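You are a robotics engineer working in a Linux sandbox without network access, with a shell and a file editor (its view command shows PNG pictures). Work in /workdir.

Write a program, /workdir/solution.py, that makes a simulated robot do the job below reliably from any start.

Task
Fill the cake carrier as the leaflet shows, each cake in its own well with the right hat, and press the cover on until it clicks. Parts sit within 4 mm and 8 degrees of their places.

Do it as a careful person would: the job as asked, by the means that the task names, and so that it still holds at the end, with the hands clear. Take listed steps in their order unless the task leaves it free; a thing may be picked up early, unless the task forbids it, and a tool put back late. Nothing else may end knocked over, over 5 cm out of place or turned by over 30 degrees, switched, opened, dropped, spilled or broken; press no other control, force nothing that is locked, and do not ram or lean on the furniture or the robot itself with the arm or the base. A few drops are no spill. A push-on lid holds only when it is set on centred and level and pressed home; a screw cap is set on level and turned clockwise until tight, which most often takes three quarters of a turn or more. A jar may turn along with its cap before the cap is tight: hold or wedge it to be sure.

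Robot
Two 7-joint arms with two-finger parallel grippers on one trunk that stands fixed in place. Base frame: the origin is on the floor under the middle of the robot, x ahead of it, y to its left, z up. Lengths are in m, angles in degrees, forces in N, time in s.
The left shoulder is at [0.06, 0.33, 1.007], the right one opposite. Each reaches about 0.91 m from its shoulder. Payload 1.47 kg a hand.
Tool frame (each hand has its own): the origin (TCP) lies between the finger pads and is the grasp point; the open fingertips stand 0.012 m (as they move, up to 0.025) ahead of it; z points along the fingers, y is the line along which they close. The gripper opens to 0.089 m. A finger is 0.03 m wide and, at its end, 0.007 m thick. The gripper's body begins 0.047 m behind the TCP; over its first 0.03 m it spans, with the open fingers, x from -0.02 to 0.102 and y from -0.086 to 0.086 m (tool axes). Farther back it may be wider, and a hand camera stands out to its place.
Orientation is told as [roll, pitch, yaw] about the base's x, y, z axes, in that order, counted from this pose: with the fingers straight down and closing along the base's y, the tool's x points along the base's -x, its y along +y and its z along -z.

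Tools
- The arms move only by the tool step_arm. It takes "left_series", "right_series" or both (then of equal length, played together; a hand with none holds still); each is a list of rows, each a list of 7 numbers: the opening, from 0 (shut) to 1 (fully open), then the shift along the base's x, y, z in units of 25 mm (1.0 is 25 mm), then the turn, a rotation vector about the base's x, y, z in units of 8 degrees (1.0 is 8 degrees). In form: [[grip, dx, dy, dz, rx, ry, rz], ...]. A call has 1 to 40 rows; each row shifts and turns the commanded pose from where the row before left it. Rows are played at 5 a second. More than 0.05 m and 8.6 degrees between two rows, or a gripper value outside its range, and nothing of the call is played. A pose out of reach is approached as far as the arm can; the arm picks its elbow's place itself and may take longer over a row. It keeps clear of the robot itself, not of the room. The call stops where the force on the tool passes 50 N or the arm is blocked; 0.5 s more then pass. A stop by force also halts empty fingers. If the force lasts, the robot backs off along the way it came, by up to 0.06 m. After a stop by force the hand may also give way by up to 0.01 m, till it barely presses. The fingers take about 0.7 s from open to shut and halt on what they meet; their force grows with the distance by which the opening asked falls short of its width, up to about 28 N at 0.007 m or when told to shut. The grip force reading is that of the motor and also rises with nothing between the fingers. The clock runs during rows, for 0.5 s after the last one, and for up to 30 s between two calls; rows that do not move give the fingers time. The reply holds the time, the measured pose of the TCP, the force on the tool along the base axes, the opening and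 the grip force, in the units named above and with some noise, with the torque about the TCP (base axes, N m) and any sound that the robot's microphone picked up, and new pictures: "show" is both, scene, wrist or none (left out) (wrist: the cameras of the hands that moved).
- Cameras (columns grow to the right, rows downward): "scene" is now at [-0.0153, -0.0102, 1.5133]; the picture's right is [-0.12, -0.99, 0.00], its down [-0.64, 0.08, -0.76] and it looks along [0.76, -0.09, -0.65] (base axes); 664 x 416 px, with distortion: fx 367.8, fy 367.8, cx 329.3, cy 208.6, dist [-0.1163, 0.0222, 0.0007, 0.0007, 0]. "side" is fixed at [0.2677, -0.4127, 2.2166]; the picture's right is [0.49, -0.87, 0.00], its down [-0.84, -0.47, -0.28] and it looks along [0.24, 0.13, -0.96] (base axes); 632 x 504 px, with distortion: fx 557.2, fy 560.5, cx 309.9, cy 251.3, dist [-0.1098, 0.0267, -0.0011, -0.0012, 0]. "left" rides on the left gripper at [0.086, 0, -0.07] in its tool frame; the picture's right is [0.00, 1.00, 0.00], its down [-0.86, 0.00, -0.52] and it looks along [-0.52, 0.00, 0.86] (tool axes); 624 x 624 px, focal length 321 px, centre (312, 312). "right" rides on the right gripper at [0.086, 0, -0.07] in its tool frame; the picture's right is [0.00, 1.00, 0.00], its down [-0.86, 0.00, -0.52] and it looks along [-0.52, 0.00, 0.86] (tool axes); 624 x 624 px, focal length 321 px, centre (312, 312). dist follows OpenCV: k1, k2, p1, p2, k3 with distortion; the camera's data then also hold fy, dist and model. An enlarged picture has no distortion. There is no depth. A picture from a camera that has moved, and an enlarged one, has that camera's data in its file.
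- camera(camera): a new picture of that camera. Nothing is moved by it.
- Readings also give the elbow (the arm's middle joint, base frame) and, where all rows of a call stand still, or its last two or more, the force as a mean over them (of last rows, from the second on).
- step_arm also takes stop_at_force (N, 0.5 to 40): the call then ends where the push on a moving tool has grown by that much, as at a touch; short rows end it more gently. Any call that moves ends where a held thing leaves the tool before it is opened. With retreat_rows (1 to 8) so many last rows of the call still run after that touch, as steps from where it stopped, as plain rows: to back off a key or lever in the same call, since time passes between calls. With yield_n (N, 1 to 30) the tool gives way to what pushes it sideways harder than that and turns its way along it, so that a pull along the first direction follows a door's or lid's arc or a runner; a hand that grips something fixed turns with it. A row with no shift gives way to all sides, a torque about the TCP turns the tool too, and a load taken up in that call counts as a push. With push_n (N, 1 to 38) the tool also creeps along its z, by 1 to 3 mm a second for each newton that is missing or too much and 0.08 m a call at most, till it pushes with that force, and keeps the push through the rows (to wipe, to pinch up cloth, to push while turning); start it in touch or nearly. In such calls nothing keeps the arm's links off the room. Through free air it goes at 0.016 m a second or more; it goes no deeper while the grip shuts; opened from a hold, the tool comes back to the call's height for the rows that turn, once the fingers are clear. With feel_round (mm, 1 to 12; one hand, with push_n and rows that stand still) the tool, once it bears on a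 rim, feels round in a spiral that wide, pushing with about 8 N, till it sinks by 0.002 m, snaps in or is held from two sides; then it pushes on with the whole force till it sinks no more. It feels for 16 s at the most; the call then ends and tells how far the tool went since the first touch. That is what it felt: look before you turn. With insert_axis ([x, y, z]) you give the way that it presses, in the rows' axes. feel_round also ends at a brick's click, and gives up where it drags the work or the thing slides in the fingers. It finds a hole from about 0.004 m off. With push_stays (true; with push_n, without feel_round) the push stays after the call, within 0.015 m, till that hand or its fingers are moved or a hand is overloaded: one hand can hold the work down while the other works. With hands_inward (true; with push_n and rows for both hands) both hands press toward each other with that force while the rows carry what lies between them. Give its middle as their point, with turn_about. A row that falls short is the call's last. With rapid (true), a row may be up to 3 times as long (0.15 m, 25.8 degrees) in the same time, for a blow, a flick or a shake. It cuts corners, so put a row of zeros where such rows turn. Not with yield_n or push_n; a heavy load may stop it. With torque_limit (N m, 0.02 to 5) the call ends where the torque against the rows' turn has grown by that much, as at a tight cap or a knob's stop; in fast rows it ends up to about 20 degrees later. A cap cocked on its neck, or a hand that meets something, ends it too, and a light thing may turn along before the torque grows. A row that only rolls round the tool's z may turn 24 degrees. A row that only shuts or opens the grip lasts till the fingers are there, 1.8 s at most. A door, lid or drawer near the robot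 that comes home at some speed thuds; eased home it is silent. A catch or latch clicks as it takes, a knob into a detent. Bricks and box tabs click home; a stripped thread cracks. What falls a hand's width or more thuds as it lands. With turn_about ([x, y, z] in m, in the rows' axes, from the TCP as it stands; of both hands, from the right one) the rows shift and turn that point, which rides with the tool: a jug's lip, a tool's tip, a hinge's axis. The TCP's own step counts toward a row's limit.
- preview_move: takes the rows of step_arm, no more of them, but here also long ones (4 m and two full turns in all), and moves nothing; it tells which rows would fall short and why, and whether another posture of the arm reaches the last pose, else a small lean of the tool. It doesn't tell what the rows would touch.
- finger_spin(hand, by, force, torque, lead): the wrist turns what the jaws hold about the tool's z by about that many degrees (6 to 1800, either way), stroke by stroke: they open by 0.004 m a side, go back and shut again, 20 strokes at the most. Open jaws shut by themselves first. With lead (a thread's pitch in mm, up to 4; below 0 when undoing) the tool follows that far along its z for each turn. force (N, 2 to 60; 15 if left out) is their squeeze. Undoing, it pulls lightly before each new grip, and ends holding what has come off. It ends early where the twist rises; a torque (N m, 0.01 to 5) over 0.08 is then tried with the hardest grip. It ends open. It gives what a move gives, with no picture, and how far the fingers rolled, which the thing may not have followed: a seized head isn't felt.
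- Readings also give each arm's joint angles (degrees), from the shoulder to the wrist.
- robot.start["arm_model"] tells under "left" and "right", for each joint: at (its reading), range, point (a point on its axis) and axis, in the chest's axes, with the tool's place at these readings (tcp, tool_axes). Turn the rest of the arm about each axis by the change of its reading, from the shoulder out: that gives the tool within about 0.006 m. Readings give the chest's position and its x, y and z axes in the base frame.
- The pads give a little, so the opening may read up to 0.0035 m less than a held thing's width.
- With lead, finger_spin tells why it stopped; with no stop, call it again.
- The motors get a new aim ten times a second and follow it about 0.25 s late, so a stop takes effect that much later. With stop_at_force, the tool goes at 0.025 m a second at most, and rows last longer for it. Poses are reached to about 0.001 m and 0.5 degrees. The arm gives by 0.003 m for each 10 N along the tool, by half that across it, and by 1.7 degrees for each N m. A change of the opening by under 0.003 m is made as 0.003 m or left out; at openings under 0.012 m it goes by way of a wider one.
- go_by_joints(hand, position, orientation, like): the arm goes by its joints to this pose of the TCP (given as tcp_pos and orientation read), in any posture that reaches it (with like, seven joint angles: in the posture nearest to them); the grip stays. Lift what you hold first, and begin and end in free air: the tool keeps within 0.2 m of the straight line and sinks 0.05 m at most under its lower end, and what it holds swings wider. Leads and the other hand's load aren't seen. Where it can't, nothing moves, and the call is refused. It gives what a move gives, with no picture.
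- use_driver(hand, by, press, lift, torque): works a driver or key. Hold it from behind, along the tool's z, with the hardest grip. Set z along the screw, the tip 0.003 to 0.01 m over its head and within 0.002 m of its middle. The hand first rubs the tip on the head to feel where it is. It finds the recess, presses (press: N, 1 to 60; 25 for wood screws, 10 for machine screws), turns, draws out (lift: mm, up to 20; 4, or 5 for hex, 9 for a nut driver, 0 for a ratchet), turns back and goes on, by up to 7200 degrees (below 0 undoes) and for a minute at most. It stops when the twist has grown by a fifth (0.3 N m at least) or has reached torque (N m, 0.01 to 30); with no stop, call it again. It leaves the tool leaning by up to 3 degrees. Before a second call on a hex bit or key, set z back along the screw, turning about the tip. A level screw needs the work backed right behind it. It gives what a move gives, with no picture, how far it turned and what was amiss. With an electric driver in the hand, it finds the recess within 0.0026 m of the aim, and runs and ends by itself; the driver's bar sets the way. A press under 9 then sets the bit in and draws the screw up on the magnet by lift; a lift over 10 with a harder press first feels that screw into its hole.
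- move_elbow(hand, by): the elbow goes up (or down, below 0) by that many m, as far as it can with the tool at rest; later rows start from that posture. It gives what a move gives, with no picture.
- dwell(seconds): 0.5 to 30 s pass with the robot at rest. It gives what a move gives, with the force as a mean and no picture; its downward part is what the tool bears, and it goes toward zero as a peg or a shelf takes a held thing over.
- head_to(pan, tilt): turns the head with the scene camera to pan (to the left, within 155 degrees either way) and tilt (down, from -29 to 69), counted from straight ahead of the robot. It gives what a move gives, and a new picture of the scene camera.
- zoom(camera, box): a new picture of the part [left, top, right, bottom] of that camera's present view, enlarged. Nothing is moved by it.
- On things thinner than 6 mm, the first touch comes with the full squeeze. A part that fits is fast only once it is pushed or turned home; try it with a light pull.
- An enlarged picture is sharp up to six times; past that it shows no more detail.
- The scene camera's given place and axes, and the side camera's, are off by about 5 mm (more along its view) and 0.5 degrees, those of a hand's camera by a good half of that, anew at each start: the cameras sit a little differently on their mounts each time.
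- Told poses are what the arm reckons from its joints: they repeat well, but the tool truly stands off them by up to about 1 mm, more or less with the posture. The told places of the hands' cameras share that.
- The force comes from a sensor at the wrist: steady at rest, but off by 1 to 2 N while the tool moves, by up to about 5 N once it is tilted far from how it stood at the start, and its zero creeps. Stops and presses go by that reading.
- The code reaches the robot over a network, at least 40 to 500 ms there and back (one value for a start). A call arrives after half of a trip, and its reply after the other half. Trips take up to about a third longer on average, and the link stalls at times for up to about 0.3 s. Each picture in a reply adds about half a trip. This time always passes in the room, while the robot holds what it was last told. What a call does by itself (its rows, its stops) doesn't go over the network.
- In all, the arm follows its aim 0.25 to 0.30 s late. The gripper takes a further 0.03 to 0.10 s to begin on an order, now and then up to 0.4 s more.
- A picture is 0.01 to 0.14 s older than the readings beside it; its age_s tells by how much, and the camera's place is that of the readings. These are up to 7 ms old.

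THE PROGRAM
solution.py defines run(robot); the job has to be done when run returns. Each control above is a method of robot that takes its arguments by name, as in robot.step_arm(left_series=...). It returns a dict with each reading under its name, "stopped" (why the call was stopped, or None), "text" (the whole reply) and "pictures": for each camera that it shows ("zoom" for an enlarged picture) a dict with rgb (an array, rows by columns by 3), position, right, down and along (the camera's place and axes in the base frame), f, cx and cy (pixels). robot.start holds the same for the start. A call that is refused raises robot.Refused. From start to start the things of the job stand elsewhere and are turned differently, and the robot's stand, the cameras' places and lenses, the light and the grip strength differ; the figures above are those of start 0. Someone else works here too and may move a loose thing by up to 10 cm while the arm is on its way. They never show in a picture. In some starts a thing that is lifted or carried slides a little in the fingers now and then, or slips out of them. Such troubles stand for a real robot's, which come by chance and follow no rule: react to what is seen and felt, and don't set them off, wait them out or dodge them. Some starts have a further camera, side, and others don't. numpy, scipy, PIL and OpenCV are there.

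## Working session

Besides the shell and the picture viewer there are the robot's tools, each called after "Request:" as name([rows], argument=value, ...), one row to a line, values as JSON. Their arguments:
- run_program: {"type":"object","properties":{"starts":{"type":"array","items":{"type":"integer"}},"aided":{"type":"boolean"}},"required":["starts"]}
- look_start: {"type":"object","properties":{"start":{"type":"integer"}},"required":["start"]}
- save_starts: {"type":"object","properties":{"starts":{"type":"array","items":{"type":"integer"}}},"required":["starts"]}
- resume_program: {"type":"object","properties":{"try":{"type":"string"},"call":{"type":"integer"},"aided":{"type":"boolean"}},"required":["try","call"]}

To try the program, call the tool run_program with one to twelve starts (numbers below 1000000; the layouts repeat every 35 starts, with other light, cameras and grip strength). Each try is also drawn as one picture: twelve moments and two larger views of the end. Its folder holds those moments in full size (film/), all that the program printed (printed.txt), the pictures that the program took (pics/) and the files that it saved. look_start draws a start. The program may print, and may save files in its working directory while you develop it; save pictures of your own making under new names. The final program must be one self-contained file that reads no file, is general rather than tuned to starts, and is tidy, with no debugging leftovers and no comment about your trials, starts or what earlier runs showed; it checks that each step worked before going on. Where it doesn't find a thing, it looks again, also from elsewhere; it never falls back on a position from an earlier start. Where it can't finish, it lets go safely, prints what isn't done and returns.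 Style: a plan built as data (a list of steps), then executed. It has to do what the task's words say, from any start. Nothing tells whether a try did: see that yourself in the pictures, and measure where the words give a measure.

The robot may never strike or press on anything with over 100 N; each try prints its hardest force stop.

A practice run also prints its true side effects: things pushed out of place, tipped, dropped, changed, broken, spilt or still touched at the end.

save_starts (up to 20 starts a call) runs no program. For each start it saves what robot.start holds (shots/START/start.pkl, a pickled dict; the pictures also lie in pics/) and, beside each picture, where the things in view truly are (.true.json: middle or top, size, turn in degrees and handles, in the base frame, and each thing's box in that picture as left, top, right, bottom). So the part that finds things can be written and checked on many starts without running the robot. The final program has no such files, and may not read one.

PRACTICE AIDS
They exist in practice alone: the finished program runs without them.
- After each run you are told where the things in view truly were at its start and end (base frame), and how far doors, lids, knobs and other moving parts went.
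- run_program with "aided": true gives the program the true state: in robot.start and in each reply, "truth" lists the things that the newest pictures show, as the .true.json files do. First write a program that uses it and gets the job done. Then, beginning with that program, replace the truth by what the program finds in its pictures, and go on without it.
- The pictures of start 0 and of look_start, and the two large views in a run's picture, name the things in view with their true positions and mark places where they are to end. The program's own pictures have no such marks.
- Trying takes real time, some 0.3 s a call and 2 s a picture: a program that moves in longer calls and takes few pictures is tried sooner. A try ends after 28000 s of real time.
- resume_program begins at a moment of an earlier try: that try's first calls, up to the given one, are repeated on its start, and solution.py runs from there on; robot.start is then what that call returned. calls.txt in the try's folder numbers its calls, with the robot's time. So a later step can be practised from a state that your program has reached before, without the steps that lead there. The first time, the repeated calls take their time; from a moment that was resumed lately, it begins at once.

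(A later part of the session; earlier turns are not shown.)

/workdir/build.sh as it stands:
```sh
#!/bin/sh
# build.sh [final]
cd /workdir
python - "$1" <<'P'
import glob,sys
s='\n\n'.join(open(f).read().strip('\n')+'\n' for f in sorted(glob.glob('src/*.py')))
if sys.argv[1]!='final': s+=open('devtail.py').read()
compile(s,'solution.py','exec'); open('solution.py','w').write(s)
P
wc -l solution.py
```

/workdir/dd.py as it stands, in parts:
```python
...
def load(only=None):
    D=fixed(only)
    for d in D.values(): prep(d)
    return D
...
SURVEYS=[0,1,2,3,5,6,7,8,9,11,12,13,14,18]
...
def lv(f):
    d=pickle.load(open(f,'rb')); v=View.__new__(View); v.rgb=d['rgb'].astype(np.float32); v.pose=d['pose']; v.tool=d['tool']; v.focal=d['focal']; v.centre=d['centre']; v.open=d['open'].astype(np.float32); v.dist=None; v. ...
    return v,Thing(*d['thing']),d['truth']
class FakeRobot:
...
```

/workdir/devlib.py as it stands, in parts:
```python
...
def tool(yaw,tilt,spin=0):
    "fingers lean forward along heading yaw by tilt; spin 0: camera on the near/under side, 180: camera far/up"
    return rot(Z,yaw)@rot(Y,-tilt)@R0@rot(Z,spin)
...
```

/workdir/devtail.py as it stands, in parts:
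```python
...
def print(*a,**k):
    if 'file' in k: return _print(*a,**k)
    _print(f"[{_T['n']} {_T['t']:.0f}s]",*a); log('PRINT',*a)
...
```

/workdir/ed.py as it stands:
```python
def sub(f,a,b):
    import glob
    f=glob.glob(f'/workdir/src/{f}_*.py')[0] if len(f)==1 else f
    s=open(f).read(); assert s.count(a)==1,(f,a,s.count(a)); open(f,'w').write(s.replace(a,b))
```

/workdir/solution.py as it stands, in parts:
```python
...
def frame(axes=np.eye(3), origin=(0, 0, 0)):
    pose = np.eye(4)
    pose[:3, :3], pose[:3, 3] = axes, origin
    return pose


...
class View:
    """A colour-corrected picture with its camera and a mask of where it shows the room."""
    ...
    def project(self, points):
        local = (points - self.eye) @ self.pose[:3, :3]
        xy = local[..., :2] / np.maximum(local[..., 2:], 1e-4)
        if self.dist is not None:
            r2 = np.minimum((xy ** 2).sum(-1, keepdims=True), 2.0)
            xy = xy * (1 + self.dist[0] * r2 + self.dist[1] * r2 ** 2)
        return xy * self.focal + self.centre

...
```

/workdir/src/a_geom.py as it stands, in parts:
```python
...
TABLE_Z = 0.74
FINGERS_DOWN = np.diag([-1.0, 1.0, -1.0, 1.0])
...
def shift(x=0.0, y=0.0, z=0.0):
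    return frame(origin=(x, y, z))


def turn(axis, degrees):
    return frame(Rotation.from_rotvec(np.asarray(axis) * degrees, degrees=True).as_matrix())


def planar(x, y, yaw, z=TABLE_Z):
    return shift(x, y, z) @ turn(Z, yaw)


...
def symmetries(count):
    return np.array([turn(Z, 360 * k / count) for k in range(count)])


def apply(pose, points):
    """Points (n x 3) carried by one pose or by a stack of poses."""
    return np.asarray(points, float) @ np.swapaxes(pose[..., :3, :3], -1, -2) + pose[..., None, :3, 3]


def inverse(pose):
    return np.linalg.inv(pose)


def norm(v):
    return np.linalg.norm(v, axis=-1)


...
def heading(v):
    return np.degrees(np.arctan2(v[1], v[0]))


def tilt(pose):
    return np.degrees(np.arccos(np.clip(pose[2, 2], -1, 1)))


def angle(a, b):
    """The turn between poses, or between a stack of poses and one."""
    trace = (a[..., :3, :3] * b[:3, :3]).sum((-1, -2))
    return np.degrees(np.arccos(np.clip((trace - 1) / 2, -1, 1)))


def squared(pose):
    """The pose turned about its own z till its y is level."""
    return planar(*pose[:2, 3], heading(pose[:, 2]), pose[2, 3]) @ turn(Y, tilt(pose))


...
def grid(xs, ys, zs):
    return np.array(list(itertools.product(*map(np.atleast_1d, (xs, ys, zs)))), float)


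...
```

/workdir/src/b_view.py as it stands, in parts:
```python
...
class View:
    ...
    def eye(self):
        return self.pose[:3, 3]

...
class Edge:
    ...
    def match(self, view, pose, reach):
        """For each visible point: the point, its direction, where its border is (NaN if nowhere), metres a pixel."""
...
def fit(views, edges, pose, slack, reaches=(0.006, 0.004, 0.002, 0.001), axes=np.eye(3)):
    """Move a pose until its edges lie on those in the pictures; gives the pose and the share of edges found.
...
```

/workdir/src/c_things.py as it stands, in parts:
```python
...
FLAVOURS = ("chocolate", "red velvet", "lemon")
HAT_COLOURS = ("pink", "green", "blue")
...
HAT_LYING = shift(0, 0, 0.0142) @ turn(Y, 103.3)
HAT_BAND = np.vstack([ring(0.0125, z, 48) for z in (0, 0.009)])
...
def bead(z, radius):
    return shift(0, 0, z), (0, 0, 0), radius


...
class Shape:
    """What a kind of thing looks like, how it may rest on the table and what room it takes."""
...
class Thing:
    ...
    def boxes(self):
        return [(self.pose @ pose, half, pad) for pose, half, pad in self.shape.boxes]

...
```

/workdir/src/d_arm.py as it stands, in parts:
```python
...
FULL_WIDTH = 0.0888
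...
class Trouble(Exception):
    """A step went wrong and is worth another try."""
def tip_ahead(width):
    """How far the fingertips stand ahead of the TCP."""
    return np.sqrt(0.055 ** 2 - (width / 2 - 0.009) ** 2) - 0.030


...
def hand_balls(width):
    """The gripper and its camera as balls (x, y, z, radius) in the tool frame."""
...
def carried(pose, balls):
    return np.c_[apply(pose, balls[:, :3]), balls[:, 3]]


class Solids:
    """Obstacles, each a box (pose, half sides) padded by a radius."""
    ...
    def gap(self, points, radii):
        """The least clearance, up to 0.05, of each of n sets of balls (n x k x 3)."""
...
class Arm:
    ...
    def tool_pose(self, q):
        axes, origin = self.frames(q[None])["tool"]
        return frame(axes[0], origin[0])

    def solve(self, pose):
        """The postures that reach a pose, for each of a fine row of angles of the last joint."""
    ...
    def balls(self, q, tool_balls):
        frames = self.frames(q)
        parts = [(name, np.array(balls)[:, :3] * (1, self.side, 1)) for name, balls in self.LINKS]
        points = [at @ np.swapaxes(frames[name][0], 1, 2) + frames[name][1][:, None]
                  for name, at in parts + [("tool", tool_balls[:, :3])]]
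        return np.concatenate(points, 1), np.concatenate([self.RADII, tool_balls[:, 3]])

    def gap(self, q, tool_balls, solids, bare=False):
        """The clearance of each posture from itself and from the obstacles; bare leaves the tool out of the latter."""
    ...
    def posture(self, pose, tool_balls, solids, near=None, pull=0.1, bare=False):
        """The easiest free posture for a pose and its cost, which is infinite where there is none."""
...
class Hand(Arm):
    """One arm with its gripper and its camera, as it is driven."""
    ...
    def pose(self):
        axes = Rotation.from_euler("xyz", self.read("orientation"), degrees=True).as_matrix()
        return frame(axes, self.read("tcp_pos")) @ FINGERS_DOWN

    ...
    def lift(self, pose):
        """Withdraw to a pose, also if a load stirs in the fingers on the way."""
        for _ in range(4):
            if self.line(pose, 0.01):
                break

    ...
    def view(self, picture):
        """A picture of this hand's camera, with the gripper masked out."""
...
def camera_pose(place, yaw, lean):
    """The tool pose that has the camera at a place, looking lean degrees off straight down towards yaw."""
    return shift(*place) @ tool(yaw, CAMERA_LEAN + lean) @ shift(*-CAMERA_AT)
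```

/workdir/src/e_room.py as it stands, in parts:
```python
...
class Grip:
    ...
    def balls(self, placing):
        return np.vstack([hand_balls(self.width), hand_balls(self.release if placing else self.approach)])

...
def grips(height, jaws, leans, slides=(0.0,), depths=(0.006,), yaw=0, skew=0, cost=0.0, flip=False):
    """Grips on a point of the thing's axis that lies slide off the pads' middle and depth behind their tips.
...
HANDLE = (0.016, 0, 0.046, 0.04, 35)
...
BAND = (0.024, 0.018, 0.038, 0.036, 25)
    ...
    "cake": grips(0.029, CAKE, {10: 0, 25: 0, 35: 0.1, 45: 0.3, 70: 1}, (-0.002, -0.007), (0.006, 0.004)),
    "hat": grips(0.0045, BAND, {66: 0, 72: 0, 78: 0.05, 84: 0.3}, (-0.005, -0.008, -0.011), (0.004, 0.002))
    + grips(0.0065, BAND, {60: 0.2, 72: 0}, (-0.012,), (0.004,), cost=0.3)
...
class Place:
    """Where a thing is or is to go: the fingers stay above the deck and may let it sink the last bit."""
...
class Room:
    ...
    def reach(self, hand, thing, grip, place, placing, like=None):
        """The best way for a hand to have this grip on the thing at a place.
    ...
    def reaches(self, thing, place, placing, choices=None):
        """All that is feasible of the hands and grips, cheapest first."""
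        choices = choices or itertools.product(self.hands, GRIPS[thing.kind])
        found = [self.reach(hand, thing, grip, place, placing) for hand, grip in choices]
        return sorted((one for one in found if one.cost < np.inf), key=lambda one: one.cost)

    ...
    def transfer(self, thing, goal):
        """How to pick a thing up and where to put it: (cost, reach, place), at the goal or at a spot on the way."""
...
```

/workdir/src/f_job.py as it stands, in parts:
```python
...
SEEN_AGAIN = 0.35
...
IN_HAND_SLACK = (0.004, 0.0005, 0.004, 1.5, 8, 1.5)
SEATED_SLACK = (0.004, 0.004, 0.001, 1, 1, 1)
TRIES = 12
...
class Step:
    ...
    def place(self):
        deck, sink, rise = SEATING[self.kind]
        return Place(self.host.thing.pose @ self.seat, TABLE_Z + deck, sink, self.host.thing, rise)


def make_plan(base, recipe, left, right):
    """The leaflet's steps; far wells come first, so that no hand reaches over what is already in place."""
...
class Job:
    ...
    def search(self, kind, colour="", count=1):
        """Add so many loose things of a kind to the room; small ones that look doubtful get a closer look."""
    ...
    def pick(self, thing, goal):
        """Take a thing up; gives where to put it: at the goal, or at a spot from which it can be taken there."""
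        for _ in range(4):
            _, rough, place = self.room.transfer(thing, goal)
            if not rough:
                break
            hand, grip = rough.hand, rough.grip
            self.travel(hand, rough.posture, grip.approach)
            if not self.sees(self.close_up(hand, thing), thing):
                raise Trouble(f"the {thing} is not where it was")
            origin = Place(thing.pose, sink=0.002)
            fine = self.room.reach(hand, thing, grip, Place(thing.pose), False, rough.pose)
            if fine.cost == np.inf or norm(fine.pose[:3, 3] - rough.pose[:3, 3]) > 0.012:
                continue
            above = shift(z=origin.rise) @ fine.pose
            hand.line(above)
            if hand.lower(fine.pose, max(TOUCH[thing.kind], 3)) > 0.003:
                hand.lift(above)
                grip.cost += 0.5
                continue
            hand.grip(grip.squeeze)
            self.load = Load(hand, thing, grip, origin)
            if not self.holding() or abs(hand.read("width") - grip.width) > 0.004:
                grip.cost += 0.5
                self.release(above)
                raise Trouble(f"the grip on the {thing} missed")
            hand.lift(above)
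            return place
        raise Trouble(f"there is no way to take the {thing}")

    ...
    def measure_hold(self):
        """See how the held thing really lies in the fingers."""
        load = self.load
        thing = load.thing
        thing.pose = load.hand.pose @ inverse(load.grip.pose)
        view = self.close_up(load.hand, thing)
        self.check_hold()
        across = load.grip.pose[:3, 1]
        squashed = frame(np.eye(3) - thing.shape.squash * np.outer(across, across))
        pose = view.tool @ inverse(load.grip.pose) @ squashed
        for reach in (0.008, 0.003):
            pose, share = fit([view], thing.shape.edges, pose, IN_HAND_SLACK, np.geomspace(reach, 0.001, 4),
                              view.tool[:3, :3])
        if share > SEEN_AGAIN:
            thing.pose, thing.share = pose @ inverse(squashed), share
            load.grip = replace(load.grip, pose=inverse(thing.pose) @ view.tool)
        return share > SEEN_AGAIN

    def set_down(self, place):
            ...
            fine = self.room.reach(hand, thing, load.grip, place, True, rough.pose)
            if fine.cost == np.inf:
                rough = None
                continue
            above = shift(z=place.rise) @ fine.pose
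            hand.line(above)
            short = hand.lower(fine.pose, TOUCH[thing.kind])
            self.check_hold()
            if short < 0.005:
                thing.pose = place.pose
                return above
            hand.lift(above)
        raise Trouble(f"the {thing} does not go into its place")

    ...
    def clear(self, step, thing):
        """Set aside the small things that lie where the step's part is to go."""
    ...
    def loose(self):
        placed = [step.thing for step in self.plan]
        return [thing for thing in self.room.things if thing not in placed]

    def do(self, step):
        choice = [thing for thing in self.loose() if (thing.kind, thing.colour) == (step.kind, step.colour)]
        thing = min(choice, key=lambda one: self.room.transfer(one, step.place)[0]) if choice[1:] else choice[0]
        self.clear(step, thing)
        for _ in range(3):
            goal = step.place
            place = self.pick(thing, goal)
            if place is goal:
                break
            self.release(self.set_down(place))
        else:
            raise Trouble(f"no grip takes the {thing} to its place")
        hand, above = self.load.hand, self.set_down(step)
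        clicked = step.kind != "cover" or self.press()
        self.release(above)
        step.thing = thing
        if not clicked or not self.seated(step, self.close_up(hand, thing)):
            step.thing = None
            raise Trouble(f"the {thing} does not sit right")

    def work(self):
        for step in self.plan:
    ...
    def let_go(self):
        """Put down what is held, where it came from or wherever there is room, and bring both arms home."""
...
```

```bash
cd /workdir && cp -r src /tmp/src_021 && python - <<'E'
from ed import sub
# --- room
sub('e','''HANDLE = (0.016, 0, 0.046, 0.04, 35)
''','''HANDLE = (0.016, 0, 0.046, 0.04, 8)
HANDLE_ASKEW = (0.019, 0, 0.046, 0.04, 50)
''')
sub('e','''CONE = (''','''BAND_TIGHT = (0.024, 0.018, 0.032, 0.032, 35)
CONE = (''')
sub('e','''GRIPS = {''','''# Grips that cost this much serve only to fetch a thing out of a place where no other grip gets at it.
AWKWARD = 6
GRIPS = {''')
sub('e','''    + [grip for skew in (-25, 25) for grip in grips(0.136, HANDLE, {0: 0, 30: 0.2}, skew=skew, cost=3)],''',
'''    + [grip for skew in (-36, -25, 25, 36)
       for grip in grips(0.136, HANDLE_ASKEW, {0: 0, 25: 0.2}, depths=(0.008,), skew=skew, cost=AWKWARD)],''')
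sub('e','''(0.009,), (0.003,), cost=2, flip=True),
''','''(0.009,), (0.003,), cost=2, flip=True)
    + grips(0.0045, BAND_TIGHT, dict.fromkeys(range(45, 140, 15), 0), (0, 0.008, -0.008, 0.013, -0.013), (0.002,),
            cost=AWKWARD, flip=True),
''')
sub('e','''        self.things = []

    def partner''','''        self.things, self.tried = [], []

    def partner''')
sub('e','''    def boxes(self, hand, height=0.0):
        """The table, barred up to a height above it, then the wall and the robot's other parts."""''','''    def boxes(self, hand, height=0.0, berth=0.045):
        """The table, barred up to a height above it, then the wall, the trunk and the other arm with a berth."""''')
sub('e','radius + 0.01) for point','radius + berth) for point')
sub('e','''grip.cost + turned / 30
''','''grip.cost + turned / 30
        costs += 4 * max(-hand.side * place.pose[1, 3] - 0.12, 0)
''')
sub('e','''    def reaches(self, thing, place, placing, choices=None):
        """All that is feasible of the hands and grips, cheapest first."""
        choices = choices or itertools.product(self.hands, GRIPS[thing.kind])
        found = [self.reach(hand, thing, grip, place, placing) for hand, grip in choices]
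''','''    def reaches(self, thing, place, placing, dearest=AWKWARD):
        """All that is feasible of the hands and grips, cheapest first; what was tried before costs more."""
        found = [self.reach(hand, thing, grip, place, placing)
                 for hand in self.hands for grip in GRIPS[thing.kind] if grip.cost < dearest]
        for one, old in itertools.product(found, self.tried):
            one.cost += (one.hand is old.hand) * (0.1 + 0.2 * (angle(one.grip.pose, old.grip.pose) < 3))
''')
sub('e','''    def transfer(self, thing, goal):''','''    def transfer(self, thing, goal, dearest=AWKWARD):''')
sub('e','''picks = self.reaches(thing, Place(thing.pose), False)
''','''picks = self.reaches(thing, Place(thing.pose), False, dearest)
''')
# --- job
sub('f','self.room.boxes(hand, 0.055)','self.room.boxes(hand, 0.055, 0.025)')
E
cat > t_sim.py <<'E'
"""offline plan simulation: t_sim.py real|SEED0 part"""
from dd import *
import json,re
TB=pickle.load(open('tables.pkl','rb'))
def truth(s):
    T={}
    for f in glob.glob(f'shots/{s}/pics/*.true.json')+glob.glob(f'shots/{s}/*.true.json'):
        d=json.load(open(f)); d=d if isinstance(d,list) else d.get('things',d)
        for t in d: T[t['name'],tuple(t['centre'])]=t
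    return list(T.values())
if __name__=='__main__': print(len(TB),[ (t['name'],t['centre'],t['yaw'],t['tilt']) for t in truth(6)]); print(truth(6)[0])
E
python t_sim.py; cat t_find.py | head -40; ls /tmp/F*.pkl
```

```text
20 [('teal carrier base', [0.625, -0.177, 0.751], -95.0, 0), ('white six well insert', [0.737, 0.141, 0.761], -93.0, 0), ('lemon bite cake', [0.604, 0.128, 0.767], -95.0, 0), ('blue hat pick', [0.509, -0.379, 0.78], -171.0, 0), ('red velvet bite cake', [0.504, 0.212, 0.767], -120.0, 0), ('green hat pick', [0.445, -0.615, 0.757], 158.0, 71), ('chocolate bite cake', [0.611, 0.215, 0.767], -95.0, 0), ('pink hat pick', [0.639, -0.701, 0.75], 155.0, 103), ('chocolate bite cake', [0.596, 0.04, 0.767], -95.0, 0), ('pink hat pick', [0.717, -0.277, 0.758], 107.0, 64), ('red velvet bite cake', [0.487, -0.035, 0.763], 102.0, 0), ('green hat pick', [0.418, -0.421, 0.751], -44.0, 104), ('lemon bite cake', [0.522, 0.135, 0.767], -95.0, 0), ('blue hat pick', [0.786, -0.38, 0.751], 60.0, 104), ('clear carrier cover', [0.647, -0.471, 0.811], -97.0, 0), ('pick block', [0.491, -0.451, 0.752], -101.0, 0)]
{'name': 'teal carrier base', 'centre': [0.625, -0.177, 0.751], 'size': [0.252, 0.18, 0.022], 'yaw': -95.0, 'tilt': 0, 'foot_top_z': [0.74, 0.762], 'box': [48, 309, 235, 414]}
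from refine import *
TB=pickle.load(open('tables.pkl','rb'))
F={}
for s,d in each(SURVEYS[int(sys.argv[1])::2]):
    vs=views(d,'s0','s1','s2','s3'); c=apply(TB[s],[[.3,0,0]])[0]; L=[]
    out=[];t0=time.time()
    for kind,cols,u in(('cake',FLAVOURS,.023),('hat',HAT_COLOURS,.016)):
      for col in cols:
        T=find(vs,kind,col,c,(.4,.66),2); L+=T
        if len(T)<2: out.append(f'MISSING {col}')
        for th in T:
            m=apply(th.pose,[[0,0,u]])[0]; q=th.measure(vs,th.pose,.002)[1]
            t=min(truths(d,col+' '),key=lambda t:norm(t['centre']-m)); e=norm(t['centre']-m)*1000
            if e>4 or abs(tilt(th.pose)-t['tilt'])>6 or q<.6: out.append(f"{col} q{q:.2f} e{e:.0f} t{tilt(th.pose):.0f}/{t['tilt']}")
    for k in('base','insert','cover','block','leaflet'):
        T=find(vs,k,'',c,(.4,.66)); L+=T
        if not T: out.append('MISSING '+k)
    print(s,'; '.join(out),f'{time.time()-t0:.0f}s')
    F[s]=[(t.kind,t.colour,t.pose) for t in L]
pickle.dump(F,open(f'/tmp/F{sys.argv[1]}.pkl','wb'))
/tmp/F.pkl
/tmp/F0.pkl
/tmp/F1.pkl
```

```bash
cd /workdir && python - <<'E'
from ed import sub
sub('f','''            _, rough, place = self.room.transfer(thing, goal)
            if not rough:
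                break
            hand, grip = rough.hand, rough.grip
''','''            _, rough, place = self.room.transfer(thing, goal)
            if not rough:
                _, rough, place = self.room.transfer(thing, goal, np.inf)
            if not rough:
                break
            hand, grip = rough.hand, rough.grip
            self.room.tried.append(rough)
''')
sub('f','''                hand.lift(above)
                grip.cost += 0.5
''','''                hand.lift(above)
''')
sub('f','''                grip.cost += 0.5
                self.release''','''                self.release''')
sub('f','''            raise Trouble(f"the {thing} does not sit right")
''','''            raise Trouble(f"the {thing} does not sit right")
        self.room.tried.clear()
''')
sub('f','''        pose = view.tool @ inverse(load.grip.pose) @ squashed
        for reach in (0.008, 0.003):
            pose, share = fit([view], thing.shape.edges, pose, IN_HAND_SLACK, np.geomspace(reach, 0.001, 4),
                              view.tool[:3, :3])
        if share > SEEN_AGAIN:
''','''        pinch, fits = shift(z=tip_ahead(load.grip.width) - 0.005), []
        for sway in SWAYS:
            pose = view.tool @ pinch @ sway @ inverse(load.grip.pose @ pinch) @ squashed
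            for reach in (0.008, 0.003):
                pose, share = fit([view], thing.shape.edges, pose, IN_HAND_SLACK, np.geomspace(reach, 0.001, 4),
                                  view.tool[:3, :3])
            fits.append((share + 0.05 * (not fits), pose))
            if share > 0.6:
                break
        share, pose = max(fits, key=lambda one: one[0])
        if share > SEEN_AGAIN:
''')
sub('f','''SEATED_SLACK =''','''# Ways in which a thing may have swung or slid in the fingers.
SWAYS = [np.eye(4), shift(z=0.006), shift(x=-0.006)]
SWAYS += [turn(axis, way * degrees) for degrees in range(6, 31, 6) for axis in (X, Y) for way in (1, -1)]
SEATED_SLACK =''')
E
cat > t_sim.py <<'E'
"""offline plan simulation with ideal hands: t_sim.py part nparts seed0 nseeds   (seed 0 = real layouts)"""
from dd import *
TB=pickle.load(open('tables.pkl','rb'))
if not os.path.exists('F.pkl'): pickle.dump({**pickle.load(open('/tmp/F0.pkl','rb')),**pickle.load(open('/tmp/F1.pkl','rb'))},open('F.pkl','wb'))
F=pickle.load(open('F.pkl','rb'))
OUT=[]
class IH(Hand):
    q=None
    @property
    def joints(s): return Hand.joints.fget(s) if s.q is None else s.q
    @property
    def pose(s): return Hand.pose.fget(s) if s.q is None else s.aim
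    def go(s,q): s.q=q; s.aim=s.tool_pose(q)
    def line(s,pose,*a,**k):
        if np.abs(pose-s.aim).max()>1e-6:
            Q=s.solve(pose)
            if len(Q): s.q=Q[norm(Q-s.q).argmin()]
        s.aim=pose; return True
    def zoom(s,*a): return None
    def read(s,w): return s.job.load.grip.width if w=='width' else Hand.read(s,w)
class IJ(Job):
    def sees(s,*a): return True
    def holding(s): return True
    def measure_hold(s): s.load.thing.pose=s.load.hand.pose@inverse(s.load.grip.pose); return True
    def press(s): return True
    def pick(s,th,goal,*a):
        r=Job.pick(s,th,goal,*a); p=s.room.tried[-1]
        OUT.append(f"{p.hand.name[0]}{tilt(p.grip.pose@FINGERS_DOWN):.0f}"+{.015:'C',.003:'P'}.get(p.grip.width,'')+'!'*int(p.grip.cost>=AWKWARD)+('' if r is goal else '>')); return r
def free(th,things,table,m=.001):
    b=carried(th.pose,th.balls()); L=apply(inverse(table),b[:,:3])
    return (np.abs(L-(.375,0,0))<(.36,.585,1)).all() and Solids([x for t in things if t is not th for x in t.boxes()]).gap(b[None,:,:3],b[:,3])[0]>m
def build(s,seed):
    r=FakeRobot(pickle.load(open(f'shots/{s}/start.pkl','rb'))); job=IJ(r); room=job.room; room.table=TB[s]; yaw=heading(TB[s][:,0])
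    for h in job.hands.values(): h.__class__=IH; h.job=job
    for h,y,lean in zip(job.hands.values(),(.38,-.42),(0,12)):
        S=Solids(room.boxes(h)); h.home=min((h.posture(camera_pose(np.maximum(apply(TB[s],[[.15,y,.47]])[0],(.42,-9,0)),yaw+d,lean),hand_balls(FULL_WIDTH),S) for d in(0,12,-12)),key=lambda x:x[1])[0]; h.go(h.home)
    room.things=T=[Thing(*x) for x in F[s]]
    if len(T)<17: return None
    for t in T:
        if t.kind=='hat':
            t.pose=squared(t.pose); a=apply(t.pose,HAT_BAND)[:,2].min()-TABLE_Z
            if abs(a)<.008: t.pose=shift(z=-a)@t.pose
    if seed:
        R=np.random.default_rng(seed*100+s); hats=[t for t in T if t.kind=='hat']; T[:]=[t for t in T if t.kind!='hat']
        for t in [t for t in T if t.kind in('cover','base')]+[T[R.integers(len(T))]]:
            if t.kind in('leaflet','block'): continue
            p=t.pose
            for _ in range(30):
                t.pose=shift(*R.uniform(-.06,.06,2))@planar(*p[:2,3],R.uniform(0,360),p[2,3])
                if free(t,T,room.table,.015): break
            else: t.pose=p
        block=next(t for t in T if t.kind=='block')
        for t in hats:
            while 1:
                c=apply(room.table,[[R.uniform(.02,.42),R.uniform(-.58,-.05),0]])[0]
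                t.pose=planar(*c[:2],R.uniform(0,360))@HAT_LYING
                if free(t,T,room.table): break
            T.append(t)
    base=next(t for t in T if t.kind=='base')
    job.plan=make_plan(base,[('lemon','blue'),('chocolate','pink'),('red velvet','green'),('red velvet','green'),('chocolate','pink'),('lemon','blue')],*(h.shoulder for h in job.hands.values()))
    return job
if __name__=='__main__':
  part,n,s0,ns=map(int,sys.argv[1:5])
  for seed in range(s0,s0+ns):
    for s in SURVEYS[part::n]:
        job=build(s,seed); OUT.clear(); t0=time.time()
        if not job: continue
        try: job.work(); job.let_go(); res='ok'
        except Trouble as e: res='FAIL '+str(e)
        print(seed,s,res,' '.join(OUT),f'{time.time()-t0:.0f}s',flush=True)
E
export OMP_NUM_THREADS=1 OPENBLAS_NUM_THREADS=1; (timeout 560 python t_sim.py 0 2 0 1 >/tmp/s0 2>&1 & timeout 560 python t_sim.py 1 2 0 1 >/tmp/s1 2>&1; wait); cat /tmp/s0 /tmp/s1
```

```text
0 0 FAIL there is no way to take the pink hat l25 r25 r10 r10 l10 l10 l10 7s
0 2 FAIL there is no way to take the blue hat r20 r10 r25 r10 l25 r25 l10 7s
0 7 FAIL there is no way to take the blue hat l10 l10 l10 l10 l10 l10 l10 6s
0 1 FAIL there is no way to take the pink hat l10 l25 r10 r10 l10 l10 l10 8s
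0 6 FAIL there is no way to take the pink hat r60!> l25 r10 r10 r10 l10 l10 l10 7s
0 11 FAIL there is no way to take the pink hat l25> l20 r25 l35 r10 l10 l10 l10 r66 8s
0 13 FAIL there is no way to take the pink hat r35 r10 r10 r10 l10 l10 l10 7s
0 18 FAIL there is no way to take the pink hat l10 l10 r10 l10 l10 l10 r25 8s
```

```bash
cd /workdir && cat > a.py <<'E'
from t_sim import *
for s in (0,2,7,1):
    job=build(s,0)
    try: job.work()
    except Trouble as e: print(e)
    room=job.room; step=next(x for x in job.plan if not x.thing)
    for th in [t for t in job.loose() if str(t)==str(step)]:
        print(th.middle,tilt(th.pose),[(r.hand.name[0],round(tilt(r.grip.pose@FINGERS_DOWN)),round(r.cost,1)) for r in room.reaches(th,Place(th.pose),False)][:6])
    print(step.place.pose[:3,3],[(r.hand.name[0],round(tilt(r.grip.pose@FINGERS_DOWN)),round(r.cost,1)) for r in room.reaches(th,step.place,True)])
print({s:[x[0] for x in F[s] if x[0] not in('hat','cake')] for s in F if len(F[s])<17})
E
python a.py
```

```text
there is no way to take the pink hat
[ 0.5508 -0.5871  0.7531] 102.68377520380022 [('r', 105, np.float64(0.1)), ('r', 92, np.float64(0.2)), ('r', 105, np.float64(0.2)), ('r', 92, np.float64(0.2)), ('r', 120, np.float64(0.2)), ('r', 105, np.float64(0.3))]
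[ 0.5427 -0.1666  0.753 ] 101.37951429256968 [('r', 105, np.float64(0.1)), ('r', 92, np.float64(0.1)), ('r', 72, np.float64(0.2)), ('r', 105, np.float64(0.2)), ('r', 78, np.float64(0.2)), ('r', 92, np.float64(0.2))]
[ 0.7101 -0.0103  0.7882] [('r', 66, np.float64(0.4)), ('l', 66, np.float64(0.4)), ('r', 66, np.float64(0.6)), ('l', 66, np.float64(0.6)), ('r', 60, np.float64(0.6)), ('l', 60, np.float64(0.7)), ('r', 60, np.float64(2.1)), ('l', 60, np.float64(2.2))]
there is no way to take the blue hat
[ 0.4493 -0.6786  0.7531] 102.60668207282808 [('r', 105, np.float64(0.2)), ('r', 92, np.float64(0.2)), ('r', 92, np.float64(0.2)), ('r', 105, np.float64(0.3)), ('r', 92, np.float64(0.3)), ('r', 78, np.float64(0.3))]
[ 0.4892 -0.5588  0.7531] 102.84604412947802 [('r', 105, np.float64(0.4)), ('r', 120, np.float64(0.5)), ('r', 105, np.float64(0.5)), ('r', 105, np.float64(0.6)), ('r', 92, np.float64(0.6)), ('r', 105, np.float64(0.6))]
[ 0.6624 -0.158   0.7901] [('r', 66, np.float64(0.5)), ('l', 66, np.float64(0.6)), ('r', 66, np.float64(0.6)), ('r', 60, np.float64(0.6)), ('r', 66, np.float64(0.7)), ('l', 66, np.float64(0.7)), ('r', 66, np.float64(0.8)), ('l', 66, np.float64(0.8)), ('l', 66, np.float64(0.9)), ('l', 60, np.float64(1.0)), ('r', 60, np.float64(2.1)), ('l', 60, np.float64(2.5))]
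there is no way to take the blue hat
[ 0.6907 -0.1598  0.753 ] 101.49913934654606 [('r', 120, np.float64(0.3)), ('r', 105, np.float64(0.3)), ('r', 105, np.float64(0.4)), ('r', 120, np.float64(0.4)), ('r', 105, np.float64(0.4)), ('r', 105, np.float64(0.4))]
[ 0.67   -0.2902  0.7531] 102.5082321526285 [('r', 120, np.float64(0.5)), ('r', 105, np.float64(0.5)), ('r', 105, np.float64(0.6)), ('r', 105, np.float64(0.7)), ('r', 120, np.float64(0.7)), ('r', 105, np.float64(0.7))]
[0.7243 0.1066 0.7896] [('l', 66, np.float64(0.3)), ('l', 66, np.float64(0.4)), ('l', 66, np.float64(0.5)), ('l', 60, np.float64(0.6)), ('r', 60, np.float64(0.7)), ('r', 66, np.float64(0.7)), ('r', 66, np.float64(0.8)), ('r', 66, np.float64(1.0)), ('l', 60, np.float64(2.1)), ('r', 60, np.float64(2.2))]
there is no way to take the pink hat
[ 0.75   -0.1988  0.753 ] 101.00121265835513 [('r', 105, np.float64(0.3)), ('r', 92, np.float64(0.3)), ('r', 105, np.float64(0.3)), ('r', 92, np.float64(0.3)), ('r', 120, np.float64(0.4)), ('r', 105, np.float64(0.4))]
[ 0.7548 -0.0366  0.7531] 103.87112563931022 [('r', 120, np.float64(0.4)), ('r', 120, np.float64(0.4)), ('r', 105, np.float64(0.5)), ('r', 105, np.float64(0.5)), ('r', 135, np.float64(0.6)), ('r', 120, np.float64(0.6))]
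[ 0.6516 -0.0114  0.7899] [('l', 66, np.float64(0.3)), ('r', 66, np.float64(0.3)), ('l', 66, np.float64(0.4)), ('r', 66, np.float64(0.4)), ('l', 66, np.float64(0.5)), ('r', 66, np.float64(0.5)), ('l', 66, np.float64(0.6)), ('l', 60, np.float64(0.6)), ('r', 66, np.float64(0.6)), ('r', 60, np.float64(0.7)), ('r', 60, np.float64(2.1)), ('l', 60, np.float64(2.1))]
{5: ['base', 'insert', 'cover', 'block', 'leaflet'], 9: ['base', 'insert', 'cover', 'block', 'leaflet'], 12: ['base', 'insert', 'cover', 'block', 'leaflet'], 14: ['base', 'insert', 'cover', 'block', 'leaflet'], 3: ['base', 'insert', 'cover', 'block', 'leaflet'], 8: ['base', 'insert', 'block', 'leaflet']}
```

```bash
cd /workdir && cat > a.py <<'E'
from dd import *
import re
B=grid(-.057,np.linspace(-.016,.016,9),np.linspace(-.119,-.081,9))
for run in sorted(glob.glob('runs/02[01]_start*')):
    L=open(run+'/log.txt').read().split('\n'); seen=0
    for i,l in enumerate(L):
        m=re.match(r'\[(\d+) .*hold True (\w+) hat.* tilt (\d+) ',l)
        if m and int(m[3])<20:
            short=float(re.search(r'short (\S+)',next(x for x in L[i:] if 'lower' in x))[1])
            if short>5:
                seen+=1
                if seen%5!=2: continue
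            v,th,tr=lv(f'{run}/v/{int(m[1]):04d}_hold_{m[2]}_hat.pkl')
            st=[f for f in sorted(glob.glob(run+'/st/*')) if int(os.path.basename(f)[:4])<int(m[1])][-1]
            cakes=[p for k,c,p in pickle.load(open(st,'rb'))['things'] if k=='cake']
            P=apply(shift(z=-.08+short/1000)@v.tool,B)
            d=np.array([norm(P[:,:2]-c[:2,3]) for c in cakes]); k=np.unravel_index(d.argmin(),d.shape)
            if d.min()<.035: print(run[5:],m[1],'lean %.0f short %.1f lateral %.1f height %.1f'%(tilt(v.tool@FINGERS_DOWN),short,d.min()*1000,(P[k[1],2]-.744)*1000), B[k[1]])
E
python a.py
```

```text
020_start0 204 lean 72 short -0.2 lateral 26.6 height 38.9 [-0.057  0.016 -0.081]
020_start0 268 lean 78 short 0.8 lateral 30.5 height 28.3 [-0.057 -0.008 -0.081]
020_start1 261 lean 72 short 1.3 lateral 25.4 height 40.0 [-0.057  0.016 -0.081]
020_start3 318 lean 66 short 0.1 lateral 5.2 height 51.5 [-0.057 -0.004 -0.081]
020_start3 343 lean 66 short 0.1 lateral 32.9 height 51.2 [-0.057 -0.016 -0.081]
020_start4 306 lean 72 short 2.4 lateral 8.2 height 42.1 [-0.057  0.016 -0.081]
021_start10 289 lean 78 short -0.3 lateral 32.4 height 27.2 [-0.057  0.016 -0.081]
021_start10 340 lean 78 short -0.1 lateral 34.7 height 27.4 [-0.057 -0.016 -0.081]
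021_start11 281 lean 72 short 4.7 lateral 19.1 height 44.6 [-0.057  0.016 -0.081]
021_start11 393 lean 72 short 0.6 lateral 29.1 height 40.0 [-0.057 -0.016 -0.081]
021_start2 263 lean 78 short 12.3 lateral 26.1 height 46.4 [-0.057  -0.016  -0.1142]
021_start2 363 lean 78 short 11.0 lateral 25.3 height 45.8 [-0.057  -0.016  -0.1142]
021_start2 455 lean 72 short 1.0 lateral 15.1 height 52.4 [-0.057 -0.016 -0.119]
021_start2 497 lean 72 short 0.1 lateral 6.4 height 51.7 [-0.057 -0.016 -0.119]
021_start5 201 lean 72 short 0.1 lateral 23.9 height 39.3 [-0.057  0.016 -0.081]
021_start7 290 lean 72 short 0.9 lateral 2.0 height 51.6 [-0.057  0.016 -0.119]
021_start7 380 lean 78 short 0.9 lateral 28.2 height 28.6 [-0.057 -0.016 -0.081]
021_start8 322 lean 79 short 14.3 lateral 28.1 height 48.8 [-0.057 -0.016 -0.119]
021_start8 418 lean 80 short 13.2 lateral 16.4 height 46.5 [-0.057 -0.016 -0.119]
021_start8 518 lean 79 short 13.7 lateral 28.0 height 47.7 [-0.057 -0.016 -0.119]
021_start9 230 lean 72 short -1.6 lateral 33.5 height 48.5 [-0.057   0.016  -0.1142]
021_start9 281 lean 72 short 2.4 lateral 8.1 height 40.9 [-0.057  0.016 -0.081]
```

```bash
cd /workdir && ./build.sh final && cat >> solution.py <<'E'
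import pickle
def run(robot):
    np.set_printoptions(precision=4,suppress=True,linewidth=170)
    g=0.018/FULL_WIDTH
    def pose(r): return frame(Rotation.from_euler("xyz",r['right_orientation'],degrees=True).as_matrix(),r['right_tcp_pos'])@FINGERS_DOWN
    r=robot.step_arm(right_series=[[g,0,0,-.1,0,0,0]]*5); r0=robot.dwell(seconds=1)
    for i in range(16):
        robot.step_arm(right_series=[[g,0,0,-.04,0,0,0]]); r=robot.dwell(seconds=1); P=pose(r)
        F=np.subtract(r['right_contact_force'],r0['right_contact_force']); T=np.subtract(r['right_ft_torque'],r0['right_ft_torque'])
        print(P[:3,3],F@P[:3,:3],T@P[:3,:3])
        if norm(F)>6: break
    v=View(robot.camera(camera='left')['pictures']['left'],np.ones(3)); u=v.project(apply(P,[[0,0,-.06]]))[0]
    robot.zoom(camera='left',box=[float(x) for x in np.clip([u[0]-70,u[1]-70,u[0]+70,u[1]+70],0,623)])
    v=View(robot.camera(camera='scene')['pictures']['scene'],np.ones(3)); u=v.project(apply(P,[[0,0,-.06]]))[0]
    robot.zoom(camera='scene',box=[float(x) for x in [u[0]-64,u[1]-40,u[0]+64,u[1]+40]])
E
```

```text
1560 solution.py
```

Request:
resume_program(try="021_start8", call=318)

```text
start 8: the program ran to its end; ended at 673 s after 20 calls; force stops 0; side effects: pc insert is still touched; pc hat0 is still touched; picture: runs/023_start8/film.png
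truly, at the start (base frame, m): teal carrier base middle [0.599, -0.162, 0.751], turned 157.0 degrees; white six well insert middle [0.735, 0.137, 0.761], turned -87.0 degrees; lemon bite cake middle [0.579, 0.175, 0.767], turned -92.0 degrees; blue hat pick middle [0.634, -0.391, 0.751], turned 94.0 degrees; red velvet bite cake middle [0.526, 0.363, 0.763], turned -70.0 degrees; green hat pick middle [0.58, -0.546, 0.751], turned -55.0 degrees; chocolate bite cake middle [0.63, 0.323, 0.765], turned -6.0 degrees; pink hat pick middle [0.452, -0.377, 0.75], turned -136.0 degrees; chocolate bite cake middle [0.576, 0.087, 0.767], turned -92.0 degrees; pink hat pick middle [0.581, -0.352, 0.751], turned 112.0 degrees; red velvet bite cake middle [0.494, 0.09, 0.767], turned -92.0 degrees; green hat pick middle [0.413, -0.398, 0.75], turned 117.0 degrees; lemon bite cake middle [0.483, 0.191, 0.767], turned -12.0 degrees; blue hat pick middle [0.545, -0.288, 0.75], turned 28.0 degrees; clear carrier cover middle [0.852, -0.465, 0.811], turned 7.0 degrees; pick block middle [0.484, -0.445, 0.752], turned -93.0 degrees
truly, at the end (base frame, m): teal carrier base middle [0.599, -0.162, 0.751], turned 157.0 degrees; white six well insert middle [0.598, -0.163, 0.765], turned -23.0 degrees; lemon bite cake middle [0.685, -0.155, 0.767], turned -152.0 degrees; blue hat pick middle [0.686, -0.156, 0.824], turned -79.0 degrees; red velvet bite cake middle [0.614, -0.126, 0.767], turned 178.0 degrees; green hat pick middle [0.58, -0.546, 0.751], turned -55.0 degrees; chocolate bite cake middle [0.544, -0.097, 0.767], turned -25.0 degrees; pink hat pick middle [0.452, -0.377, 0.75], turned -136.0 degrees; chocolate bite cake middle [0.654, -0.23, 0.767], turned -106.0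 degrees; pink hat pick middle [0.581, -0.352, 0.751], turned 112.0 degrees; red velvet bite cake middle [0.583, -0.199, 0.767], turned -82.0 degrees; green hat pick middle [0.413, -0.398, 0.75], turned 117.0 degrees; lemon bite cake middle [0.513, -0.171, 0.767], turned -49.0 degrees; blue hat pick middle [0.545, -0.288, 0.75], turned 28.0 degrees; clear carrier cover middle [0.852, -0.465, 0.811], turned 7.0 degrees; leaflet middle [0.942, -0.092, 0.873], turned -89.0 degrees
[ 0.6664 -0.1542  0.8275] [ 0.1733 -0.0384  0.3721] [ 0.0012 -0.0208  0.008 ]
[ 0.6665 -0.1543  0.8266] [0.1766 0.0612 0.3809] [ 0.0107 -0.0309  0.0053]
[ 0.6665 -0.1543  0.8257] [0.3001 0.2504 0.4767] [ 0.0402 -0.0314 -0.0004]
[ 0.6668 -0.1538  0.825 ] [ 2.7664 -0.0393  0.5703] [ 0.0207 -0.2086 -0.034 ]
[ 0.6669 -0.1538  0.8247] [ 4.1021  0.1048 -0.4146] [ 0.0149 -0.3878 -0.0499]
[ 0.6669 -0.1542  0.8245] [ 5.4482  0.6027 -0.8565] [ 0.0698 -0.5081 -0.0725]
[ 0.667  -0.1542  0.8243] [ 5.998   0.3526 -1.6308] [ 0.0459 -0.5766 -0.0845]
```

```bash
cd /workdir && python - <<'E'
from ed import sub
sub('d',""", (0, 0.04, -0.17, 0.02),
        (-0.048, 0.006, -0.09, 0.02), (-0.048, 0.006, -0.114, 0.02)])
    middle = [(0.05, 0, -0.092, 0.019), (0, 0, -0.125, 0.044), (0, 0, -0.16, 0.044)]
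    return np.vstack([side, side * (1, -1, 1, 1), middle])""",""", (0, 0.04, -0.17, 0.02)])
    middle = [(0.05, 0, -0.092, 0.019), (0, 0, -0.125, 0.044), (0, 0, -0.16, 0.044), (-0.04, 0, -0.1, 0.017)]
    back_box = [(-0.053, y, z, 0.004) for y in (-0.012, 0, 0.012) for z in (-0.085, -0.1, -0.115)]
    return np.vstack([side, side * (1, -1, 1, 1), middle, back_box])""")
sub('c',"""    return Shape(edges, rests, 0, [bead(0.025, 0.026)], (0.004, 0.004, 0.002, 6, 6, 6), 0.115)""","""    bun = shift(0, 0, 0.025), (0.0045, 0.0045, 0), 0.021
    return Shape(edges, rests, 0, [bun], (0.004, 0.004, 0.002, 6, 6, 6), 0.115)""")
E
cat > a.py <<'E'
from t_sim import *
th=Thing('hat','pink',planar(.5,-.3,0)@HAT_LYING); up=shift(.5,-.3,.79)
for h in(.0045,.003):
 for lean in (60,63,66,69,72,78):
  for sl in (-.005,-.008,-.011,-.013):
    o=[]
    for dp in (.004,.002,0.0):
        g=grips(h,BAND,{lean:0},(sl,),(dp,))[0]; b=g.balls(False)
        P=th.pose@symmetries(36)@g.pose; P=P[P[:,2,2].argmin()]
        low=(apply(P,b[:,:3])[:,2]-b[:,3]).min()-TABLE_Z
        U=up@g.pose; bb=b[b[:,2]>-.07]; lack=.791-(apply(U,bb[:,:3])[:,2]-bb[:,3]).min()
        o.append('low %.1f sink %.1f box %.1f'%(low*1000,lack*1000,(apply(U,[[-.057,0,-.081]])[0,2]+max(lack,0)-.744)*1000))
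    if h>.004 or lean<67: print(h,lean,sl,' | '.join(o))
E
python a.py
```

```text
0.0045 60 -0.005 low -5.7 sink 6.6 box 63.0 | low -4.3 sink 5.6 box 63.0 | low -2.8 sink 4.6 box 63.0
0.0045 60 -0.008 low -7.8 sink 4.0 box 63.0 | low -6.3 sink 3.0 box 63.0 | low -4.9 sink 2.0 box 63.0
0.0045 60 -0.011 low -9.8 sink 1.4 box 63.0 | low -8.4 sink 0.4 box 63.0 | low -6.9 sink -0.6 box 63.6
0.0045 60 -0.013 low -11.2 sink -0.3 box 63.4 | low -9.7 sink -1.3 box 64.4 | low -8.3 sink -2.3 box 65.4
0.0045 63 -0.005 low -2.2 sink 6.7 box 57.1 | low -0.7 sink 5.8 box 57.1 | low 0.8 sink 4.9 box 57.1
0.0045 63 -0.008 low -4.1 sink 4.0 box 57.1 | low -2.6 sink 3.1 box 57.1 | low -1.1 sink 2.2 box 57.1
0.0045 63 -0.011 low -6.1 sink 1.4 box 57.1 | low -4.6 sink 0.5 box 57.1 | low -3.0 sink -0.5 box 57.6
0.0045 63 -0.013 low -7.4 sink -0.4 box 57.6 | low -5.9 sink -1.3 box 58.5 | low -4.3 sink -2.2 box 59.4
0.0045 66 -0.005 low -1.5 sink 6.8 box 51.2 | low 0.1 sink 6.0 box 51.2 | low 1.6 sink 5.2 box 51.2
0.0045 66 -0.008 low -3.4 sink 4.0 box 51.2 | low -1.8 sink 3.2 box 51.2 | low -0.2 sink 2.4 box 51.2
0.0045 66 -0.011 low -5.2 sink 1.3 box 51.2 | low -3.6 sink 0.5 box 51.2 | low -2.0 sink -0.3 box 51.6
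0.0045 66 -0.013 low -6.4 sink -0.5 box 51.8 | low -4.8 sink -1.3 box 52.6 | low -3.2 sink -2.2 box 53.4
0.0045 69 -0.005 low -0.8 sink 6.8 box 45.3 | low 0.8 sink 6.1 box 45.3 | low 2.5 sink 5.4 box 45.3
0.0045 69 -0.008 low -2.5 sink 4.0 box 45.3 | low -0.9 sink 3.3 box 45.3 | low 0.8 sink 2.6 box 45.3
0.0045 69 -0.011 low -4.2 sink 1.2 box 45.3 | low -2.6 sink 0.5 box 45.3 | low -0.9 sink -0.2 box 45.5
0.0045 69 -0.013 low -5.3 sink -0.6 box 45.9 | low -3.7 sink -1.4 box 46.7 | low -2.0 sink -2.1 box 47.4
0.0045 72 -0.005 low -0.1 sink 6.9 box 39.4 | low 1.6 sink 6.2 box 39.4 | low 3.3 sink 5.6 box 39.4
0.0045 72 -0.008 low -1.6 sink 4.0 box 39.4 | low 0.1 sink 3.4 box 39.4 | low 1.8 sink 2.8 box 39.4
0.0045 72 -0.011 low -3.2 sink 1.2 box 39.4 | low -1.5 sink 0.5 box 39.4 | low 0.2 sink -0.1 box 39.5
0.0045 72 -0.013 low -4.2 sink -0.8 box 40.1 | low -2.5 sink -1.4 box 40.8 | low -0.8 sink -2.0 box 41.4
0.0045 78 -0.005 low 1.5 sink 6.8 box 27.7 | low 3.3 sink 6.4 box 27.7 | low 5.1 sink 6.0 box 27.7
0.0045 78 -0.008 low 0.2 sink 3.9 box 27.7 | low 2.0 sink 3.5 box 27.7 | low 3.8 sink 3.1 box 27.7
0.0045 78 -0.011 low -1.1 sink 1.0 box 27.7 | low 0.7 sink 0.5 box 27.7 | low 2.6 sink 0.1 box 27.7
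0.0045 78 -0.013 low -1.9 sink -1.0 box 28.7 | low -0.1 sink -1.4 box 29.1 | low 1.7 sink -1.8 box 29.5
0.003 60 -0.005 low -5.4 sink 8.1 box 63.0 | low -3.9 sink 7.1 box 63.0 | low -2.5 sink 6.1 box 63.0
0.003 60 -0.008 low -7.4 sink 5.5 box 63.0 | low -6.0 sink 4.5 box 63.0 | low -4.5 sink 3.5 box 63.0
0.003 60 -0.011 low -9.5 sink 2.9 box 63.0 | low -8.0 sink 1.9 box 63.0 | low -6.6 sink 0.9 box 63.0
0.003 60 -0.013 low -10.9 sink 1.2 box 63.0 | low -9.4 sink 0.2 box 63.0 | low -7.9 sink -0.8 box 63.9
0.003 63 -0.005 low -1.9 sink 8.2 box 57.1 | low -0.3 sink 7.3 box 57.1 | low 1.2 sink 6.4 box 57.1
0.003 63 -0.008 low -3.8 sink 5.5 box 57.1 | low -2.3 sink 4.6 box 57.1 | low -0.8 sink 3.7 box 57.1
0.003 63 -0.011 low -5.7 sink 2.9 box 57.1 | low -4.2 sink 2.0 box 57.1 | low -2.7 sink 1.0 box 57.1
0.003 63 -0.013 low -7.0 sink 1.1 box 57.1 | low -5.5 sink 0.2 box 57.1 | low -4.0 sink -0.7 box 57.9
0.003 66 -0.005 low -1.2 sink 8.3 box 51.2 | low 0.4 sink 7.5 box 51.2 | low 2.0 sink 6.7 box 51.2
0.003 66 -0.008 low -3.0 sink 5.5 box 51.2 | low -1.4 sink 4.7 box 51.2 | low 0.2 sink 3.9 box 51.2
0.003 66 -0.011 low -4.8 sink 2.8 box 51.2 | low -3.2 sink 2.0 box 51.2 | low -1.6 sink 1.2 box 51.2
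0.003 66 -0.013 low -6.0 sink 1.0 box 51.2 | low -4.4 sink 0.2 box 51.2 | low -2.9 sink -0.7 box 51.9
```

```bash
cd /workdir && grep -h "lower short" runs/02[01]*/log.txt | awk '{printf "%d\n", $5+0.5}' | sort -n | uniq -c | tr '\n' ';'; python - <<'E'
from ed import sub
sub('e',"{66: 0, 72: 0, 78: 0.05, 84: 0.3}, (-0.005, -0.008, -0.011)","{66: 0, 72: 0, 78: 0.05}, (-0.004, -0.007, -0.01)")
sub('f',"if short < 0.005:","if short < 0.004:")
sub('t_sim.py',"    if len(T)<17: return None\n","""    for k,cs in(('cake',FLAVOURS),('hat',HAT_COLOURS)):
        for c in cs:
            R=np.random.default_rng(s)
            for _ in range(2-sum(t.colour==c for t in T)):
                t=Thing(k,c)
                while t.pose is None or not free(t,T,room.table,.01): t.pose=planar(R.uniform(.45,.7),R.uniform(-.5,.3),R.uniform(0,360))@(HAT_LYING if k=='hat' else np.eye(4))
                T.append(t)
    if s==8: T.append(Thing('cover','',planar(.852,-.465,7)))
""")
E
cat > sim.sh <<'E'
export OMP_NUM_THREADS=1 OPENBLAS_NUM_THREADS=1; (timeout ${3:-560} python t_sim.py 0 2 $1 $2 >/tmp/s0 2>&1 & timeout ${3:-560} python t_sim.py 1 2 $1 $2 >/tmp/s1 2>&1; wait); cat /tmp/s0 /tmp/s1
E
echo; sh sim.sh 0 1
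```

```text
      6 -1;    211 0;    157 1;     19 2;      2 3;      1 5;      1 7;      3 9;      3 10;      5 11;      6 12;     15 13;     29 14;      5 15;
0 0 FAIL there is no way to take the pink hat l25 r25 r10 r10 l10 l10 l10 6s
0 2 FAIL the base is not where it was r20 r10 r25 r10 l25 r25 l10 r92> r66 r105> r66 r105> r66 r105> r66 r105> r66 r105> r66 17s
0 5 FAIL the base is not where it was l25 r25 r25 r25 l25 l10 l10 r66 r120> l66 l66 l92> l66 r105> r66 r105> r66 14s
0 7 FAIL the base is not where it was l10 l10 l10 l10 l10 l10 l10 l120> l66 r66 l92> l66 r105> l66 r66 r105> l66 12s
0 9 FAIL the base is not where it was l35 r25 l35 r10 l10 l10 l10 l92> l66 r66 r66 r120> l66 r66 r105P> l66 12s
0 12 FAIL the base is not where it was l10 l25 l10 l10 l10 l10 l10 r66 r66 r66 l66 r66 r105> r66 12s
0 14 FAIL there is no way to take the pink hat l25 l25 r10 l10 l10 l10 l10 5s
0 1 FAIL the base is not where it was l10 l25 r10 r10 l10 l10 l10 r120> l66 r120> l66 r66 r66 r105> r66 r92> r66 15s
0 3 FAIL there is no way to take the pink hat l25 r10 r10 r25 l10 l10 l10 6s
0 6 FAIL there is no way to take the blue hat r60!> l25 r10 r10 r10 l10 l10 l10 r105> l66 r66 r60C 10s
0 8 FAIL the base is not where it was l25 r10 r25 r10 l10 l10 l10 r105> r66 r105> r66 r66 r66 l105> l66 r92> r66 20s
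0 11 FAIL the base is not where it was l25> l20 r25 l35 r10 l10 l10 l10 r66 r66 l92> l66 r105P> l66 r105> l66 r66 13s
0 13 FAIL the base is not where it was r35 r10 r10 r10 l10 l10 l10 r120> l66 r66 r66 r66 r105> r66 r92P> r66 14s
0 18 FAIL the base is not where it was l10 l10 r10 l10 l10 l10 r25 r66 r66 r66 l66 r105> l66 r105> r66 14s
```

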